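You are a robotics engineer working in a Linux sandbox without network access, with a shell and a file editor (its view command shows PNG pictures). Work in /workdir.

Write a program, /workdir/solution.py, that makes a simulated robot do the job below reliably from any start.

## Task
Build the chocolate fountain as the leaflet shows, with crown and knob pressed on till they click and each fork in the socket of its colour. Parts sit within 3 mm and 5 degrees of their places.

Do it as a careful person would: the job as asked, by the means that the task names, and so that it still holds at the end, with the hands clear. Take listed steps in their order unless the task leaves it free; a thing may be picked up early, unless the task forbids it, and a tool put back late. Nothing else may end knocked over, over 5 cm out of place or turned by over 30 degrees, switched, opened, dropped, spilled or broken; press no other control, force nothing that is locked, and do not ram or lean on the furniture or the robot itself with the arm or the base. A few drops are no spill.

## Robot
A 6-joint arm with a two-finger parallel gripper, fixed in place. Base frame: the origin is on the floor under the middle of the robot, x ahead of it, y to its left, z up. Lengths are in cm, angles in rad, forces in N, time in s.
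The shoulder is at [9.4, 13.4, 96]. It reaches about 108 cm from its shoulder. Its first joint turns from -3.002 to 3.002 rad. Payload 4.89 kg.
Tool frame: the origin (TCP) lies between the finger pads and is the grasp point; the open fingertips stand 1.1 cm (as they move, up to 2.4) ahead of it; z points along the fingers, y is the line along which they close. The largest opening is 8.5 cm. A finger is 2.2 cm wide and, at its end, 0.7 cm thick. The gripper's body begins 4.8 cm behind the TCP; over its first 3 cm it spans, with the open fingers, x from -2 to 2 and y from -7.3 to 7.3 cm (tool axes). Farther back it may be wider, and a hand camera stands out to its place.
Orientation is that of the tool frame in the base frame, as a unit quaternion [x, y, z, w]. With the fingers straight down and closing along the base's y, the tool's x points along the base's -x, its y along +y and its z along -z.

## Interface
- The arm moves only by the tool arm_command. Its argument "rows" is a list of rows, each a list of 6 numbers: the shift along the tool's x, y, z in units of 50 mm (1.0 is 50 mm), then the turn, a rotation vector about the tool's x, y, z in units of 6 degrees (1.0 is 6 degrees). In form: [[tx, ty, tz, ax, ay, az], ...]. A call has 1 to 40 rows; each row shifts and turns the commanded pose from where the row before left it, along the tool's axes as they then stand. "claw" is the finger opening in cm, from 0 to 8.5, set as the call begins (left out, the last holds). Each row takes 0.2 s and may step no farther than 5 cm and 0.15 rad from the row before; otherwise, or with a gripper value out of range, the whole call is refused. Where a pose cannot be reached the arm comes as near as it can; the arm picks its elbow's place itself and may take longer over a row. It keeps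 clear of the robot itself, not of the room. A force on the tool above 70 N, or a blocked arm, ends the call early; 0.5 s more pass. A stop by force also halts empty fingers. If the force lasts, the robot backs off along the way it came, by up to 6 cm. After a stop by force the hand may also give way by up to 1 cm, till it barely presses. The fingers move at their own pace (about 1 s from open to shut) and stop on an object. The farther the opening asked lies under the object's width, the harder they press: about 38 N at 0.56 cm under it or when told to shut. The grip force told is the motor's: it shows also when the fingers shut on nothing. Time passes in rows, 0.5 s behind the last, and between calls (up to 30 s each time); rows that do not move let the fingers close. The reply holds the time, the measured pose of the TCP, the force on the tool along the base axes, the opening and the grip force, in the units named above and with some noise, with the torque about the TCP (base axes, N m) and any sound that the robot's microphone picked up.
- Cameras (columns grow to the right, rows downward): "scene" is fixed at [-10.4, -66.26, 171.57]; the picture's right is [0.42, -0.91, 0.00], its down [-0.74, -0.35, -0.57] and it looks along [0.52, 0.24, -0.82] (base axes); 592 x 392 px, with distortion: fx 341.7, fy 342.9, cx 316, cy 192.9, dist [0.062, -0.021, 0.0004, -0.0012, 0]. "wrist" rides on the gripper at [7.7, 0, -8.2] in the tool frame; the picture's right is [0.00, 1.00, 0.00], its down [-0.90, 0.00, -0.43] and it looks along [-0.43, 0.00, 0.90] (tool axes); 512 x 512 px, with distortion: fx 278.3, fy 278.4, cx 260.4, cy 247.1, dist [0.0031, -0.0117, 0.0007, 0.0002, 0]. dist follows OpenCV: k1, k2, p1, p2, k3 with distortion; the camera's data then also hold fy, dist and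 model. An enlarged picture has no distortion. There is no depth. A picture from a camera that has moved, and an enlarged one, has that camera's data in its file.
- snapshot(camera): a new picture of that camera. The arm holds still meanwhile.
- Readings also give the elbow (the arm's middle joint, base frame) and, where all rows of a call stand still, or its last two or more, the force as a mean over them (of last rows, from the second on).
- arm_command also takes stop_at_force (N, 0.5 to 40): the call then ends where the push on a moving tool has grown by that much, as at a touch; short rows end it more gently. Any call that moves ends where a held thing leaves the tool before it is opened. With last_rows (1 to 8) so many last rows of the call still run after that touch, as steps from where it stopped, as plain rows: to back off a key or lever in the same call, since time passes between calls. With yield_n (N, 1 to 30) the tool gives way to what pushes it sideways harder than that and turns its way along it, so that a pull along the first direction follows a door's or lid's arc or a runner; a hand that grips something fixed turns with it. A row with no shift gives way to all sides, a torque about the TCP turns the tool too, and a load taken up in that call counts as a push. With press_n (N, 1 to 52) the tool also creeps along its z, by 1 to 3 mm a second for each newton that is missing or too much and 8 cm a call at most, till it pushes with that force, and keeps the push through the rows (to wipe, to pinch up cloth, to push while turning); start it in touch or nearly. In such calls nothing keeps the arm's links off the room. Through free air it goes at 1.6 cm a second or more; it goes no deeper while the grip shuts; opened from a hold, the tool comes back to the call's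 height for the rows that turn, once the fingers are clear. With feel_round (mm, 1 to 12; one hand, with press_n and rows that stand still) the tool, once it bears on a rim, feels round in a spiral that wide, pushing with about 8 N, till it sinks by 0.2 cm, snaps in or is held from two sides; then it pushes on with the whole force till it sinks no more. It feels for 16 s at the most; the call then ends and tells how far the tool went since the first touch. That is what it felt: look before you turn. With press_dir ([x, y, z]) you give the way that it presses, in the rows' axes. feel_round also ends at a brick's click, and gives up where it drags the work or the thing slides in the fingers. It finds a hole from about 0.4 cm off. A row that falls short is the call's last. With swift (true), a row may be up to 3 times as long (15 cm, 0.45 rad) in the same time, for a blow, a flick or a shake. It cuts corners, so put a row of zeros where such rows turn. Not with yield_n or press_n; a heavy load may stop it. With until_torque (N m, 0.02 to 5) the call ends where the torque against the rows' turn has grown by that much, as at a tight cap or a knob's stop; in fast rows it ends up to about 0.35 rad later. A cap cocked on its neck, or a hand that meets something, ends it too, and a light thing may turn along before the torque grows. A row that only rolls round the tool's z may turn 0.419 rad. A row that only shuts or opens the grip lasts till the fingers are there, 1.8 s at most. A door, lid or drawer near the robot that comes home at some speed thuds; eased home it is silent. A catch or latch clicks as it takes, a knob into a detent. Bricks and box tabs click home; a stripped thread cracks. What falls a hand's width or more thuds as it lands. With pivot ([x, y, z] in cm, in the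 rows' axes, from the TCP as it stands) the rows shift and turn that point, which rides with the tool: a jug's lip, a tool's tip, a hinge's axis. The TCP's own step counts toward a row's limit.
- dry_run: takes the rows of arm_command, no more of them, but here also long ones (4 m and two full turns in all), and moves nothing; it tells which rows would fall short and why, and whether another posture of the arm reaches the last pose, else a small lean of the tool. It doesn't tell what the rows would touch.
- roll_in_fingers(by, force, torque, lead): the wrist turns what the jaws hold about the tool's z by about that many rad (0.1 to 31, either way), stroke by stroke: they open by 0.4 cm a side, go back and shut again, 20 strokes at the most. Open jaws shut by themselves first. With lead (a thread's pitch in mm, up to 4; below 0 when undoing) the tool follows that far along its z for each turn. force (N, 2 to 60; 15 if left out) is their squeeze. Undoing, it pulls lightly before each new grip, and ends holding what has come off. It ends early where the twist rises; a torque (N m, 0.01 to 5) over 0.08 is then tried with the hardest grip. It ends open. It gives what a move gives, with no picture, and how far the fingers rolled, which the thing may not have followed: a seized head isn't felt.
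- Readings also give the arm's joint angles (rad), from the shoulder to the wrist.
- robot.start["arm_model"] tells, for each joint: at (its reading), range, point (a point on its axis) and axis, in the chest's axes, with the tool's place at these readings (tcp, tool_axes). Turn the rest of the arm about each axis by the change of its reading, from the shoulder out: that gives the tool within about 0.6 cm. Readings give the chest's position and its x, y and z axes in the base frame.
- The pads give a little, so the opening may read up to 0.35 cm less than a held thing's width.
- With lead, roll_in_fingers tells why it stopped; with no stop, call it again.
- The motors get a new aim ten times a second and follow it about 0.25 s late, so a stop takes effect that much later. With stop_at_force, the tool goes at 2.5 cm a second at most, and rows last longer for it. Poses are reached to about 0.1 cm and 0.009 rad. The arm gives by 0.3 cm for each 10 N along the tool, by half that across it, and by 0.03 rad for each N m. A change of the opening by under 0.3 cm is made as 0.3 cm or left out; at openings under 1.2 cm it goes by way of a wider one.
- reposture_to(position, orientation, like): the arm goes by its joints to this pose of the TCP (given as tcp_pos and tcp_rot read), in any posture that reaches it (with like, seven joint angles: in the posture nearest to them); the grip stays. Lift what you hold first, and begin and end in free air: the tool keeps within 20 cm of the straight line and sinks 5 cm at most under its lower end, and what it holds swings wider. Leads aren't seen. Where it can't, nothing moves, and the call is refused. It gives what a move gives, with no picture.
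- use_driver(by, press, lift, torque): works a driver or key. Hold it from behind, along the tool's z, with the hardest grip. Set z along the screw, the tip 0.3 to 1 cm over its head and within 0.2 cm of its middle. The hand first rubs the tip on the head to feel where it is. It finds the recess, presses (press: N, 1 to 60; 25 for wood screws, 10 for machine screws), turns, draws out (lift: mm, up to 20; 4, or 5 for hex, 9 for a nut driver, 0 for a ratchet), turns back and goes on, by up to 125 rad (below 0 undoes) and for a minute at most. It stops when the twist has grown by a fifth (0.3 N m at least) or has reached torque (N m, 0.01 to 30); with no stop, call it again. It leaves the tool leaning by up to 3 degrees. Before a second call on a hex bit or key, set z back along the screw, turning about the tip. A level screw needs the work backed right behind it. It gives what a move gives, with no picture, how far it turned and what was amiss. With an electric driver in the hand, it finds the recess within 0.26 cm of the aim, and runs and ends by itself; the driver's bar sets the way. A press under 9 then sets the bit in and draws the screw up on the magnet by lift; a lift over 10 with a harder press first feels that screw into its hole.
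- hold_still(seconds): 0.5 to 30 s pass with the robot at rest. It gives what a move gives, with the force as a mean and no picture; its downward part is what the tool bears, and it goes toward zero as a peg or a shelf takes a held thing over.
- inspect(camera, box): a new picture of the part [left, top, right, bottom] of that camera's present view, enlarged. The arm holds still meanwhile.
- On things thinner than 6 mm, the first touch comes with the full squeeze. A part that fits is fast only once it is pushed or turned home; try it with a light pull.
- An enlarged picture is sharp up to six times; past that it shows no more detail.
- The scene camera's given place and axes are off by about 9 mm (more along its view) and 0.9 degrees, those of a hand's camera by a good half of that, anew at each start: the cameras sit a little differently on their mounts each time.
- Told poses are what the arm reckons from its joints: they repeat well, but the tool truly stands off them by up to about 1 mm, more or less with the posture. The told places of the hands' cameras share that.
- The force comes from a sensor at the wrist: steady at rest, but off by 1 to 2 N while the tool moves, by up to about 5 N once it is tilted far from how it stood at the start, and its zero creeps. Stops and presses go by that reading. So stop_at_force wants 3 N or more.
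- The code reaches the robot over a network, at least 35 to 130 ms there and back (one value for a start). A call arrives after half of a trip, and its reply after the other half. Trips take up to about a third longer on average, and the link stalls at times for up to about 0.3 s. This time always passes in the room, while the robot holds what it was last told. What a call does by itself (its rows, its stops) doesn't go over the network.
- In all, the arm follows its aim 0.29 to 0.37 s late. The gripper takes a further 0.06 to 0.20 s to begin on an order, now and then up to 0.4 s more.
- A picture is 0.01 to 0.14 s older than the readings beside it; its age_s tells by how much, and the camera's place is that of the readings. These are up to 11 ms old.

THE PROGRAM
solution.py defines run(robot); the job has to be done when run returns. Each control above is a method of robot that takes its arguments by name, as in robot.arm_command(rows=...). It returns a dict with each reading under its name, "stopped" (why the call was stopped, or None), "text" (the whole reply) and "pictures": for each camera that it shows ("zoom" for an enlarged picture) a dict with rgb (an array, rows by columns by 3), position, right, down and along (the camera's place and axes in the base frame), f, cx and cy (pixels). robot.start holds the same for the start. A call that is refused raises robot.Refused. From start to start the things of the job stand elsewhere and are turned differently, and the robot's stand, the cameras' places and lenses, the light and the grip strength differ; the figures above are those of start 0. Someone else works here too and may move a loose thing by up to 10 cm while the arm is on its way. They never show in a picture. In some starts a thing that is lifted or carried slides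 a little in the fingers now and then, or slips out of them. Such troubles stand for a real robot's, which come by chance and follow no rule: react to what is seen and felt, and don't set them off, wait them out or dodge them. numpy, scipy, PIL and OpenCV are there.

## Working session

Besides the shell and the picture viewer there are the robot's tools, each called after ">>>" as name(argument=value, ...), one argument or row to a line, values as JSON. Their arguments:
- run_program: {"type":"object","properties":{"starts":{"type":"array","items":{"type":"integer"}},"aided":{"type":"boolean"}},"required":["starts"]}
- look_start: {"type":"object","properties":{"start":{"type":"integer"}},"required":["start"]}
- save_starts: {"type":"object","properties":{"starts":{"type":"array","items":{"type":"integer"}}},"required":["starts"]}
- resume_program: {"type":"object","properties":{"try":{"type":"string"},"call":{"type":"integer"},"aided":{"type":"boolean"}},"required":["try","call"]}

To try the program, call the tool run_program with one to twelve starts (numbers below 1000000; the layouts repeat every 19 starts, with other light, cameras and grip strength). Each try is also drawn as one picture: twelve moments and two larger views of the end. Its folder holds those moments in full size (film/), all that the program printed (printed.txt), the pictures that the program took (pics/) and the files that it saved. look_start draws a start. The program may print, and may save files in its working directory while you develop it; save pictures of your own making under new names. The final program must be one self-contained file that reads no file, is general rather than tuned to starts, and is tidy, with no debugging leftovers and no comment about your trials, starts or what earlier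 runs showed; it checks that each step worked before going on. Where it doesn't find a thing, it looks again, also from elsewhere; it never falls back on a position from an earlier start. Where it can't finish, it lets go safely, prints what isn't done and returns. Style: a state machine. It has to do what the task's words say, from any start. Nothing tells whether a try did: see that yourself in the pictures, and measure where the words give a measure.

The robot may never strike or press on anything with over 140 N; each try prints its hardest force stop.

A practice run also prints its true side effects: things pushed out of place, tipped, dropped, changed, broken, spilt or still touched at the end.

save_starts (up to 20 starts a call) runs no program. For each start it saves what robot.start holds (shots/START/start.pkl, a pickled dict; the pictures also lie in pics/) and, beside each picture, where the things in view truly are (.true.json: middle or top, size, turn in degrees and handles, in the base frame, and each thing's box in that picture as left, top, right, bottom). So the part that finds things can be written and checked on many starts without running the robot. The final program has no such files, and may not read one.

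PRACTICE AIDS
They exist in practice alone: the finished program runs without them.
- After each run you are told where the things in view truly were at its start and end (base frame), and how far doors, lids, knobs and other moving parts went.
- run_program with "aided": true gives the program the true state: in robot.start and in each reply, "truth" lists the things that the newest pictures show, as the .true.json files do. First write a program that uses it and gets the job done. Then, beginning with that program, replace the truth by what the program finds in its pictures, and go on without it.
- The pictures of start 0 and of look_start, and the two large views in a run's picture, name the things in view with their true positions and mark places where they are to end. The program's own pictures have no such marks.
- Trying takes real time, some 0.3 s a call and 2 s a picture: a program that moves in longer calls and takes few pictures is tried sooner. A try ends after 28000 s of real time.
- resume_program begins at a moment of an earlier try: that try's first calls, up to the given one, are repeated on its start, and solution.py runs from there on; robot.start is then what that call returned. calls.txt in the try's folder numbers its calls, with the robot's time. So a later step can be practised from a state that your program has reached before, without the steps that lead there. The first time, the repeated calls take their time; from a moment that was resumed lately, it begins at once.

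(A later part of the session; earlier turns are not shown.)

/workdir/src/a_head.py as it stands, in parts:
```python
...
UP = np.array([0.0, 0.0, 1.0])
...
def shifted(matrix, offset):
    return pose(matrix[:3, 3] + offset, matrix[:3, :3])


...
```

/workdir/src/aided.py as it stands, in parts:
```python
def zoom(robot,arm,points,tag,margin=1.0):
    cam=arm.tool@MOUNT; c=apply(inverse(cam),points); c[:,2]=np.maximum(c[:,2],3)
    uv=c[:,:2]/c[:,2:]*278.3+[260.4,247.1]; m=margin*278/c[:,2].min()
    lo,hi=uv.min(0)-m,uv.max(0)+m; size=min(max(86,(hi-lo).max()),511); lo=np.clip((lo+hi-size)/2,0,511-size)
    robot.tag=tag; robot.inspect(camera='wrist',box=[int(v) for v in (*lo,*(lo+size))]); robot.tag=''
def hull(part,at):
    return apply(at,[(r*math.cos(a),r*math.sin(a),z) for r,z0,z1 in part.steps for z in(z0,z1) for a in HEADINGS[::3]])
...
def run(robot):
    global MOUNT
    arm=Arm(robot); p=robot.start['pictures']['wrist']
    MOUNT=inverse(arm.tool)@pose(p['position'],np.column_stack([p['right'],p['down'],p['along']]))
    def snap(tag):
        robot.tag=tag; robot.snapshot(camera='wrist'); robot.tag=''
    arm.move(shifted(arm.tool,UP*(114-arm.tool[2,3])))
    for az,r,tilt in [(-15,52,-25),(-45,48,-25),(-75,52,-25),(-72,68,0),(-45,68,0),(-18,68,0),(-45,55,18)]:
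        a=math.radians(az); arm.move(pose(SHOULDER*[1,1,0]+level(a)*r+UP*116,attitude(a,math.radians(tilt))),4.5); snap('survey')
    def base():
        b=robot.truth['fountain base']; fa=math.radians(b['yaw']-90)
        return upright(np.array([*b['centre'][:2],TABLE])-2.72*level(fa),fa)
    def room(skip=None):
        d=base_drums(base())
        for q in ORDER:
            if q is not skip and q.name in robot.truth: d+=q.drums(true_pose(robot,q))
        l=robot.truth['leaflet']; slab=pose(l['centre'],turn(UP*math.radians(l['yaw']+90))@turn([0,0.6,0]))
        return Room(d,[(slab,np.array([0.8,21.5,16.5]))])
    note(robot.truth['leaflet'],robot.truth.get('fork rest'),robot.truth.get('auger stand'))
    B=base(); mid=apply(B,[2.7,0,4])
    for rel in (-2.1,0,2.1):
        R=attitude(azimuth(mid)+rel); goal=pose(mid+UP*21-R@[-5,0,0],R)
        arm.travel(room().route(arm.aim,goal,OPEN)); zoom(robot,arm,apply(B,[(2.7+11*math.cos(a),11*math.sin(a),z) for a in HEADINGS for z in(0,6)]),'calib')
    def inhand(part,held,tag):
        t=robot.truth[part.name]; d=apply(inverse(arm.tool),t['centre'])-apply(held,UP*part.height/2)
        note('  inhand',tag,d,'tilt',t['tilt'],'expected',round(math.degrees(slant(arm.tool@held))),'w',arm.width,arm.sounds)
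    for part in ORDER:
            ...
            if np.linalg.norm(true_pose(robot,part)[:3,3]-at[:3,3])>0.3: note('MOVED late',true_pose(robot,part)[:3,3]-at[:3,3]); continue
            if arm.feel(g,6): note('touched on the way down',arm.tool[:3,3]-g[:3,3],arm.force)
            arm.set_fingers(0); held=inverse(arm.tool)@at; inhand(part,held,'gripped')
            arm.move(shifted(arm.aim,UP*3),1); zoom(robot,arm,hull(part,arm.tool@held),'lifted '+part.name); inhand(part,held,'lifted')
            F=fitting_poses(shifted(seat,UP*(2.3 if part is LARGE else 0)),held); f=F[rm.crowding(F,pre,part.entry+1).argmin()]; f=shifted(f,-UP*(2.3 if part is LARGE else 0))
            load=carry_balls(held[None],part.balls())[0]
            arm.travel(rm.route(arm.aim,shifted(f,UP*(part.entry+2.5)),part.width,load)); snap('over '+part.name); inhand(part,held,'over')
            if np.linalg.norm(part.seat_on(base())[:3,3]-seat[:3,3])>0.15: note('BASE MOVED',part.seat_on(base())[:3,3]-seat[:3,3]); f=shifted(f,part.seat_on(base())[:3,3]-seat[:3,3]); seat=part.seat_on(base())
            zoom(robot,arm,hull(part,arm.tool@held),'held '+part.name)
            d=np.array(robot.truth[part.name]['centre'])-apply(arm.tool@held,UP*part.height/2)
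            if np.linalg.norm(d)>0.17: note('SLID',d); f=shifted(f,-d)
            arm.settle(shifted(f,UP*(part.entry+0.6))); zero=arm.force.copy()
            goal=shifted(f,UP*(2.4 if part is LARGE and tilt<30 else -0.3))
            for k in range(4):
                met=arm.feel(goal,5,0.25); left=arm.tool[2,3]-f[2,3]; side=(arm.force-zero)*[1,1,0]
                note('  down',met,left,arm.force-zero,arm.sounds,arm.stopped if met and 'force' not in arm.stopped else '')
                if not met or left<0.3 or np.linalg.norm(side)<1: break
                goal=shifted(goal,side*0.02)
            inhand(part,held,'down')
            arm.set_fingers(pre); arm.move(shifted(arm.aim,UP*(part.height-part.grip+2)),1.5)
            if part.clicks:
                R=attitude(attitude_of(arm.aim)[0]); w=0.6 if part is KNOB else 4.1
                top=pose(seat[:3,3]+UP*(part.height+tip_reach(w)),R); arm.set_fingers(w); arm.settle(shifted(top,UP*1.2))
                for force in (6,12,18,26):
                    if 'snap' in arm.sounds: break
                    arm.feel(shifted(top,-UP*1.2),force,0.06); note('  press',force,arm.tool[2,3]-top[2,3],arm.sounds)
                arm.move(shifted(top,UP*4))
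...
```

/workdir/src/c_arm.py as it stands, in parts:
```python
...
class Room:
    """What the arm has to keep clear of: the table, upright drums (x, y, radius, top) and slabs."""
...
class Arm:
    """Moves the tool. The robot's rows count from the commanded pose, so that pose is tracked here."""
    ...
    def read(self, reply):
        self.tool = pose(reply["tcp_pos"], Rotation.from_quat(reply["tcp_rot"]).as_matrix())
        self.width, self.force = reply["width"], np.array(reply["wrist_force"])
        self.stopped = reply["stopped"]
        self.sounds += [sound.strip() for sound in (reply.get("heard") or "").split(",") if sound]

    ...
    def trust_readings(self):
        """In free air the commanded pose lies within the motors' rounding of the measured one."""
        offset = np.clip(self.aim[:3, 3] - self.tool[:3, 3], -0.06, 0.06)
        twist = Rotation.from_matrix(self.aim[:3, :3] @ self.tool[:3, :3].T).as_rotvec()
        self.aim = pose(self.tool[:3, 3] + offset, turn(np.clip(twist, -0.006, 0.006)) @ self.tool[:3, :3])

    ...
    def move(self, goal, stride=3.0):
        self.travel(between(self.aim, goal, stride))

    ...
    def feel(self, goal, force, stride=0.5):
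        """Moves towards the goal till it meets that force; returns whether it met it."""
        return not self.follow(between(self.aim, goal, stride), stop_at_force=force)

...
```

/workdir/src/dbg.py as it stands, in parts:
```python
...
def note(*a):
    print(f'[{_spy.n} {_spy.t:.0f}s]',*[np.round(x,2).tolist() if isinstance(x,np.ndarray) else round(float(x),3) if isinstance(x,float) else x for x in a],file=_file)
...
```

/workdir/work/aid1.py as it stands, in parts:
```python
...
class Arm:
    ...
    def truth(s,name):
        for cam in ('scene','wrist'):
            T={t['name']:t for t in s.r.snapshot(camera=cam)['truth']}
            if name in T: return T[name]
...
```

View /tmp/t.png

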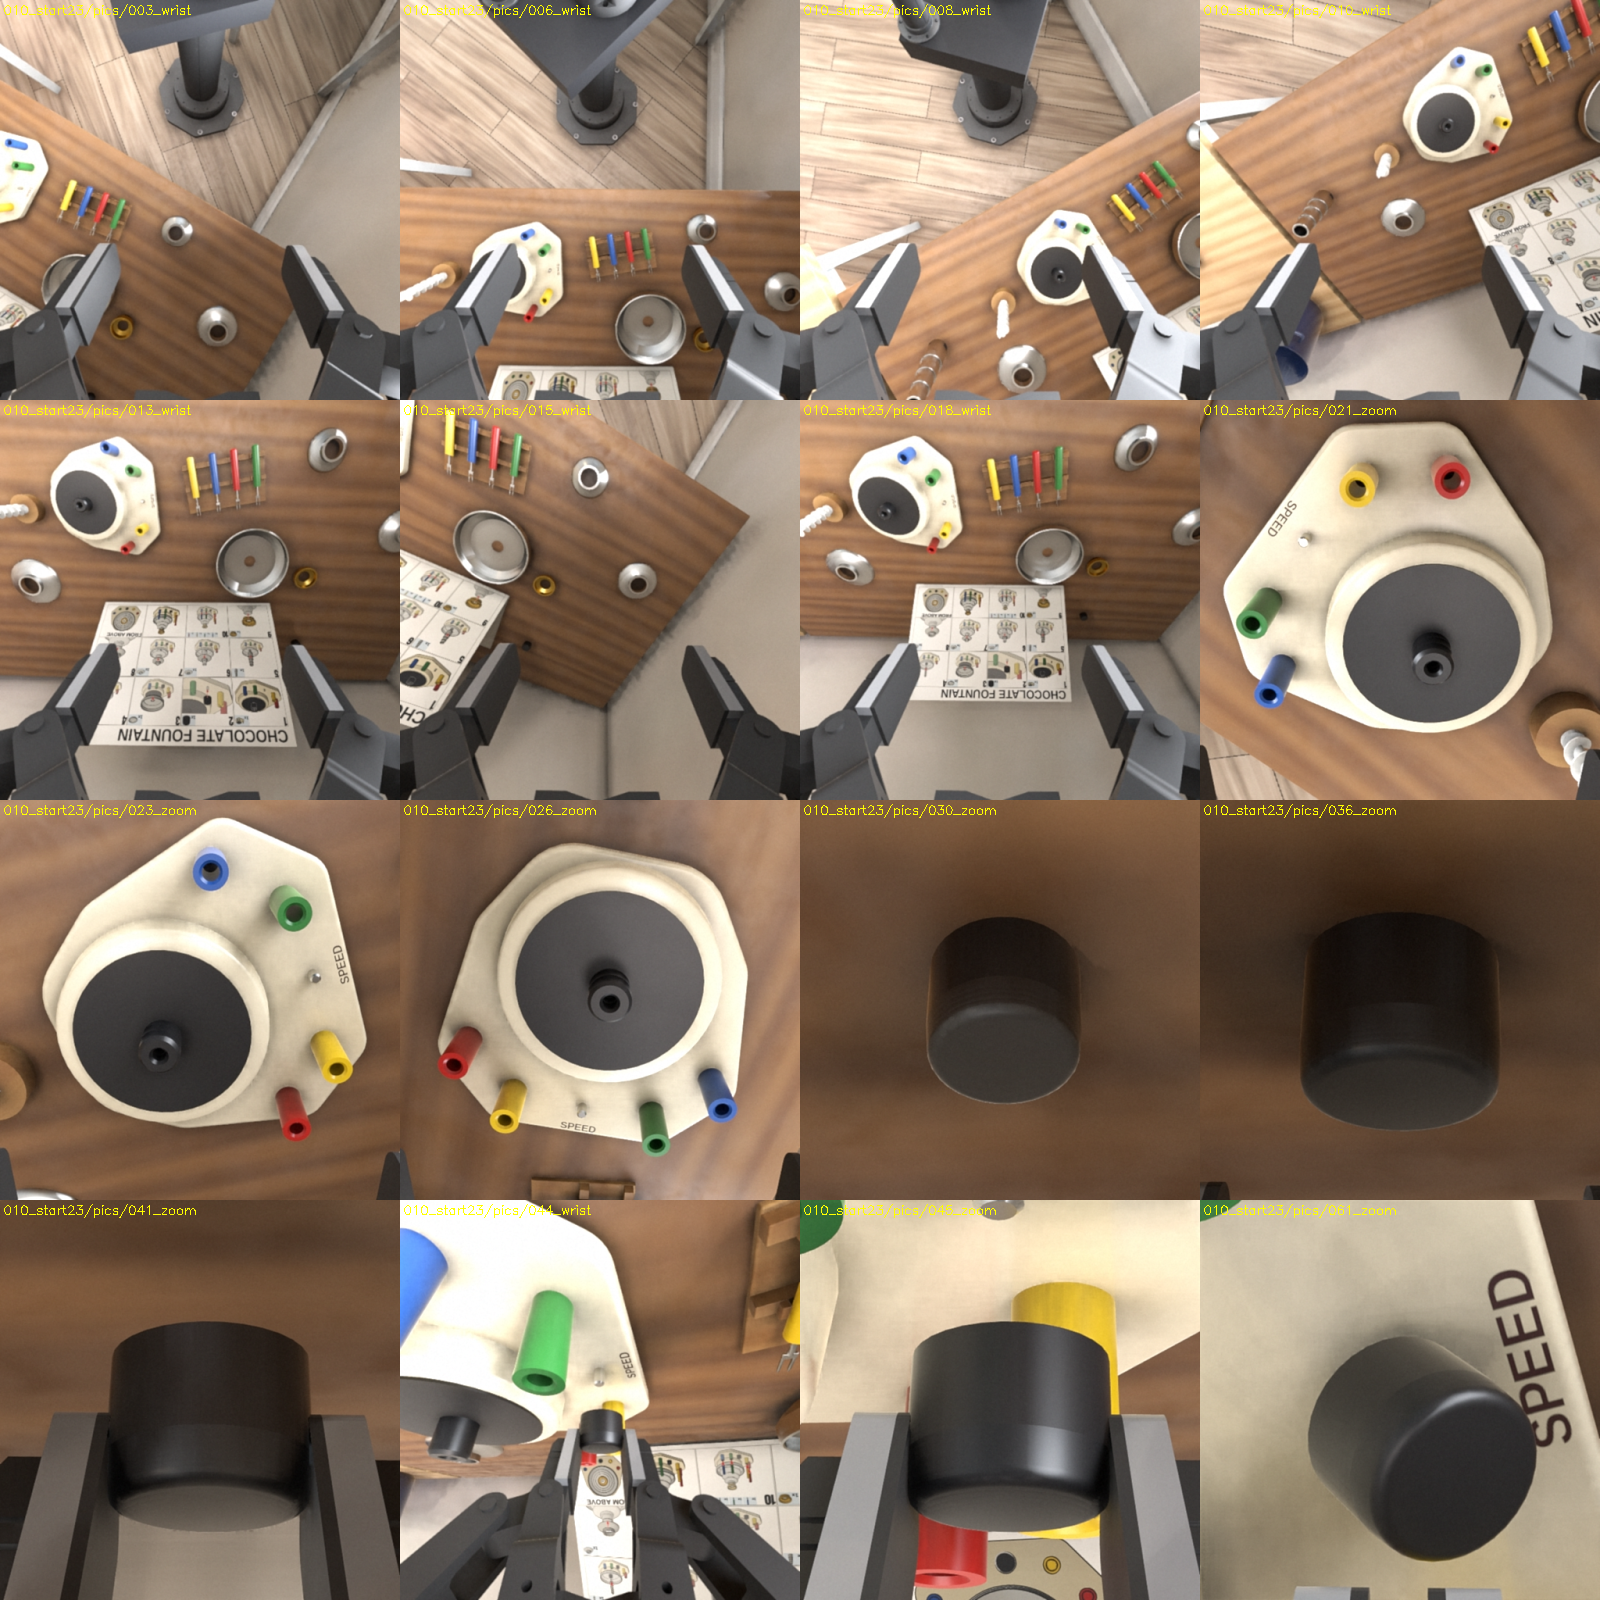

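```bash
cd /workdir && sed -n 28,42p runs/010_start25/calls.txt | cut -c1-200; cat > work/exp1.py <<'E'

def run(robot):
    arm=Arm(robot); arm.opening=0
    top=arm.tool.copy()
    note('start',top[:3,3])
    for dx,dy in [(x,0) for x in np.arange(-0.36,0.37,0.09)]+[(0,y) for y in np.arange(-0.36,0.37,0.09)]:
        g=shifted(top,[dx,dy,-0.3]); arm.move(shifted(g,UP*0.1)); zero=arm.force.copy(); p0=arm.tool[:3,3]-top[:3,3]
        met=arm.feel(shifted(g,-UP*1.1),3,0.06)
        note(dx,dy,p0,met,arm.tool[:3,3]-top[:3,3],arm.force-zero,arm.sounds)
        arm.move(shifted(g,UP*0.1))
    for dx,dy in [(0.3,0),(0,-0.35),(-0.25,0.25)]:
        g=shifted(top,[dx,dy,-0.3]); arm.move(g)
        r=robot.arm_command(rows=[[0]*6]*3,press_n=6,feel_round=4); arm.read(r); arm.trust_readings()
        note(dx,dy,arm.tool[:3,3]-top[:3,3],r['text'][-400:].split('chest axes')[0],r['stopped'],r['t'])
        robot.inspect(camera='wrist',box=[200,220,320,340])
        arm.move(shifted(arm.aim,UP*1.5))
E
cat src/a_head.py src/b_parts.py src/c_arm.py work/exp1.py src/dbg.py > solution.py
```

```text
28 44.3 s arm_command
29 46.1 s arm_command
30 47.6 s arm_command
31 47.6 s inspect
32 53.1 s arm_command
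33 53.1 s snapshot
34 53.2 s inspect
35 54.3 s arm_command
36 56.0 s arm_command
37 57.5 s arm_command
38 59.0 s arm_command
39 60.7 s arm_command
40 61.9 s arm_command
41 67.2 s arm_command
42 70.0 s arm_command
```

>>> resume_program(
  try="010_start25",
  call=35,
)

```text
start 25: the program ran to its end; ended at 167 s after 66 calls; force stops 0; side effects: fountain knob is still touched; picture: runs/011_start25/film.png
truly, at the start (base frame, cm): fountain base middle [28.6, -53.4, 77.5], turned -48.0 degrees; fountain basin middle [58.2, -43.1, 75.7], turned -132.0 degrees; auger middle [12.7, -63.0, 81.0], turned -151.0 degrees; fountain column middle [44.9, -63.4, 81.1], turned 140.0 degrees; large tier middle [36.5, -78.9, 75.2], turned -29.0 degrees; medium tier middle [64.3, -15.0, 75.2], turned 57.0 degrees; small tier middle [79.6, -5.9, 75.2], turned 9.0 degrees; green dipping fork middle [49.0, -28.5, 76.0], turned -135.0 degrees; red dipping fork middle [46.2, -31.3, 76.0], turned -135.0 degrees; blue dipping fork middle [43.4, -34.2, 76.0], turned -135.0 degrees; yellow dipping fork middle [40.5, -37.1, 76.0], turned -135.0 degrees; fountain crown middle [66.1, -27.5, 75.1], turned 54.0 degrees; speed knob middle [51.4, -18.2, 74.9], turned 71.0 degrees; fork rest middle [44.9, -32.9, 74.9], turned -135.0 degrees
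truly, at the end (base frame, cm): fountain base middle [28.6, -53.4, 77.5], turned -48.0 degrees; fountain basin middle [58.2, -43.1, 75.7], turned -132.0 degrees; auger middle [12.7, -63.0, 81.0], turned -151.0 degrees; fountain column middle [44.9, -63.4, 81.1], turned 140.0 degrees; large tier middle [36.5, -78.9, 75.2], turned -29.0 degrees; medium tier middle [64.3, -15.0, 75.2], turned 57.0 degrees; small tier middle [79.6, -5.9, 75.2], turned 9.0 degrees; green dipping fork middle [49.0, -28.5, 76.0], turned -135.0 degrees; red dipping fork middle [46.2, -31.3, 76.0], turned -135.0 degrees; blue dipping fork middle [43.4, -34.2, 76.0], turned -135.0 degrees; yellow dipping fork middle [40.5, -37.1, 76.0], turned -135.0 degrees; fountain crown middle [66.1, -27.5, 75.1], turned 54.0 degrees; speed knob middle [22.8, -58.6, 78.5], turned 21.0 degrees; auger stand middle [12.7, -63.0, 75.2], turned -151.0 degrees; fork rest middle [44.9, -32.9, 74.9], turned -135.0 degrees
```

```bash
cd /workdir && cat runs/011_start25/log.txt | cut -c1-500; python3 - <<'E'
import pickle
L=pickle.load(open('runs/011_start25/log.pkl','rb'))
for l in L:
    if 'feel_round' in l['args']: print({k:v for k,v in l.items() if k!='text'}); print(l['text']); break
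E
```

```text
[0 0s] start [22.75, -58.67, 80.62]
[2 58s] -0.36 0 [-0.4, 0.0, -0.13] True [-0.37, -0.03, -0.51] [0.0, 0.0, 0.4] []
[5 63s] -0.27 0 [-0.27, -0.02, -0.23] True [-0.27, -0.03, -0.53] [-0.1, -0.7, 0.9] []
[8 68s] -0.18 0 [-0.19, 0.0, -0.23] True [-0.18, 0.03, -0.55] [0.2, 0.7, -0.2] []
[11 72s] -0.09 0 [-0.1, 0.05, -0.2] True [-0.09, 0.0, -0.57] [0.3, -0.2, 0.6] []
[14 78s] -0.0 0 [0.02, 0.04, -0.18] True [0.0, 0.03, -0.67] [-0.1, 0.4, 0.2] []
[17 82s] 0.09 0 [0.1, -0.02, -0.21] True [0.08, -0.03, -0.63] [0.0, 0.0, 0.4] []
[20 88s] 0.18 0 [0.19, -0.01, -0.22] True [0.16, -0.05, -0.59] [0.0, -0.6, 0.4] []
[23 92s] 0.27 0 [0.25, 0.08, -0.21] True [0.29, -0.01, -0.53] [-0.2, 0.0, 0.4] []
[26 97s] 0.36 0 [0.37, 0.03, -0.24] True [0.39, -0.01, -0.53] [-0.1, -0.2, 0.8] []
[29 102s] 0 -0.36 [0.02, -0.31, -0.22] True [0.01, -0.32, -0.51] [0.3, -0.2, 0.5] []
[32 106s] 0 -0.27 [0.02, -0.31, -0.22] True [0.02, -0.31, -0.53] [-0.3, 0.1, 0.4] []
[35 111s] 0 -0.18 [-0.01, -0.21, -0.25] True [-0.02, -0.15, -0.51] [0.0, -0.6, 0.3] []
[38 116s] 0 -0.09 [-0.02, -0.14, -0.22] True [-0.04, -0.11, -0.55] [0.1, 0.2, 1.1] []
[41 121s] 0 -0.0 [0.0, 0.03, -0.19] True [0.02, 0.02, -0.67] [-0.5, 0.1, -0.1] []
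[44 126s] 0 0.09 [0.01, 0.04, -0.25] True [0.01, 0.08, -0.71] [0.5, -0.1, 0.2] []
[47 131s] 0 0.18 [-0.01, 0.16, -0.2] True [0.02, 0.12, -0.67] [0.5, 0.1, 0.5] []
[50 136s] 0 0.27 [-0.05, 0.34, -0.16] True [-0.06, 0.34, -0.52] [-0.1, 0.1, 0.6] []
[53 141s] 0 0.36 [0.05, 0.36, -0.21] True [0.05, 0.33, -0.5] [-0.1, 0.3, 0.8] []
[56 148s] 0.3 0 [0.11, 0.08, -1.46] 508, 0.564, 0.0, 1.826, 2.389, 1.581, 0.059]
elbow: [8.1, -22.59, 131.9]
joints allow a turn about the tool's z of: [2.967, -2.967]
the tool went since the first touch: [-0.1, 0.06, -0.86]
chest position: [0.01, 0.02, 96.0]
 stopped in row 3: it sank and bears again, or is held from two sides; the commanded pose is now the measured one 148.5
[60 157s] 0 -0.35 [0.04, 0.05, -1.43] 11, 0.562, 0.0, 1.824, 2.386, 1.576, 0.056]
elbow: [7.99, -22.58, 131.9]
joints allow a turn about the tool's z of: [2.967, -2.967]
the tool went since the first touch: [0.05, 0.37, -0.89]
chest position: [0.01, 0.02, 96.0]
 stopped in row 3: it sank and bears again, or is held from two sides; the commanded pose is now the measured one 157.0
[64 166s] -0.25 0.25 [0.0, 0.09, -1.47] .517, 0.559, 0.0, 1.838, 2.409, 1.564, 0.049]
elbow: [7.9, -22.5, 132.0]
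joints allow a turn about the tool's z of: [2.967, -2.967]
the tool went since the first touch: [0.24, -0.2, -0.95]
chest position: [0.01, 0.02, 96.0]
 stopped in row 3: it sank and bears again, or is held from two sides; the commanded pose is now the measured one 165.6
[66 167s] cpu 0.583
{'n': 56, 'call': 'arm_command', 'tag': '', 'args': {'press_n': 6, 'feel_round': 4}, 'rows': 3, 'stopped': 'stopped in row 3: it sank and bears again, or is held from two sides; the commanded pose is now the measured one', 't': 148.5, 'tcp_pos': [22.86, -58.59, 79.16], 'tcp_rot': [0.706, 0.708, -0.004, -0.003], 'wrist_force': [-0.2, -0.5, 1.4], 'mean force': [-1.41, 0.82, 4.55], 'moment': [0.02, -0.01, 0.01], 'width': 2.39, 'finger_force': 34.0, 'joint angles': [-1.508, 0.564, 0.0, 1.826, 2.389, 1.581, 0.059], 'elbow': [8.1, -22.59, 131.9], "joints allow a turn about the tool's z of": [2.967, -2.967], 'the tool went since the first touch': [-0.1, 0.06, -0.86], 'chest position': [0.01, 0.02, 96.0], 'chest axes': [[1.0, 0.0, 0.0], [0.0, 1.0, 0.0], [0.0, 0.0, 1.0]], 'stopped in row 3': 'it sank and bears again, or is held from two sides; the commanded pose is now the measured one'}
t: 148.5
tcp_pos: [22.86, -58.59, 79.16]
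tcp_rot: [0.706, 0.708, -0.004, -0.003]
wrist_force: [-0.2, -0.5, 1.4]
mean force: [-1.41, 0.82, 4.55]
moment: [0.02, -0.01, 0.01]
width: 2.39
finger_force: 34.0
joint angles: [-1.508, 0.564, 0.0, 1.826, 2.389, 1.581, 0.059]
elbow: [8.1, -22.59, 131.9]
joints allow a turn about the tool's z of: [2.967, -2.967]
the tool went since the first touch: [-0.1, 0.06, -0.86]
chest position: [0.01, 0.02, 96.0]
chest axes: [[1.0, 0.0, 0.0], [0.0, 1.0, 0.0], [0.0, 0.0, 1.0]]
stopped in row 3: it sank and bears again, or is held from two sides; the commanded pose is now the measured one
```

```bash
cd /workdir
python3 - <<'E'
s=open('src/aided.py').read()
s=s.replace("[(-15,52,-25),(-45,48,-25),(-75,52,-25),(-72,68,0),(-45,68,0),(-18,68,0),(-45,55,18)]","[(-15,58,-20),(-45,54,-20),(-75,58,-20),(-72,72,0),(-45,72,0),(-18,72,0)]")
s=s.replace("        l=robot.truth['leaflet'];","        if 'leaflet' not in robot.truth: return Room(d,[])\n        l=robot.truth['leaflet'];")
s=s.replace("note(robot.truth['leaflet'],","note(robot.truth.get('leaflet'),")
s=s.replace("""            for k in range(4):
                met=arm.feel(goal,5,0.25); left=arm.tool[2,3]-f[2,3]; side=(arm.force-zero)*[1,1,0]
                note('  down',met,left,arm.force-zero,arm.sounds,arm.stopped if met and 'force' not in arm.stopped else '')
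                if not met or left<0.3 or np.linalg.norm(side)<1: break
                goal=shifted(goal,side*0.02)
""","""            for k in range(3):
                met=arm.feel(goal,5,0.25); left=arm.tool[2,3]-f[2,3]; side=(arm.force-zero)*[1,1,0]
                note('  down',met,left,arm.force-zero,arm.sounds,arm.stopped if met and 'force' not in arm.stopped else '')
                if not met or left<0.3 or arm.width<0.1: break
                r=robot.arm_command(rows=[[0]*6]*3,press_n=6,feel_round=4,press_dir=(-UP@arm.tool[:3,:3]).tolist()); arm.read(r); arm.aim=arm.tool.copy()
                note('  felt',arm.tool[:3,3]-f[:3,3],r['stopped']); goal[:2,3]=arm.tool[:2,3]
                if arm.tool[2,3]-f[2,3]<0.3: break
""")
s=s.replace("zoom(robot,arm,hull(part,arm.tool@held),'held '+part.name)","zoom(robot,arm,hull(part,arm.tool@held),'held '+part.name); zoom(robot,arm,np.vstack([hull(part,arm.tool@held),hull(part,seat)]),'both '+part.name)")
open('src/aided.py','w').write(s)
E
cat src/a_head.py src/b_parts.py src/c_arm.py src/aided.py src/dbg.py > solution.py; python3 -m py_compile solution.py
```

```text
(no output)
```

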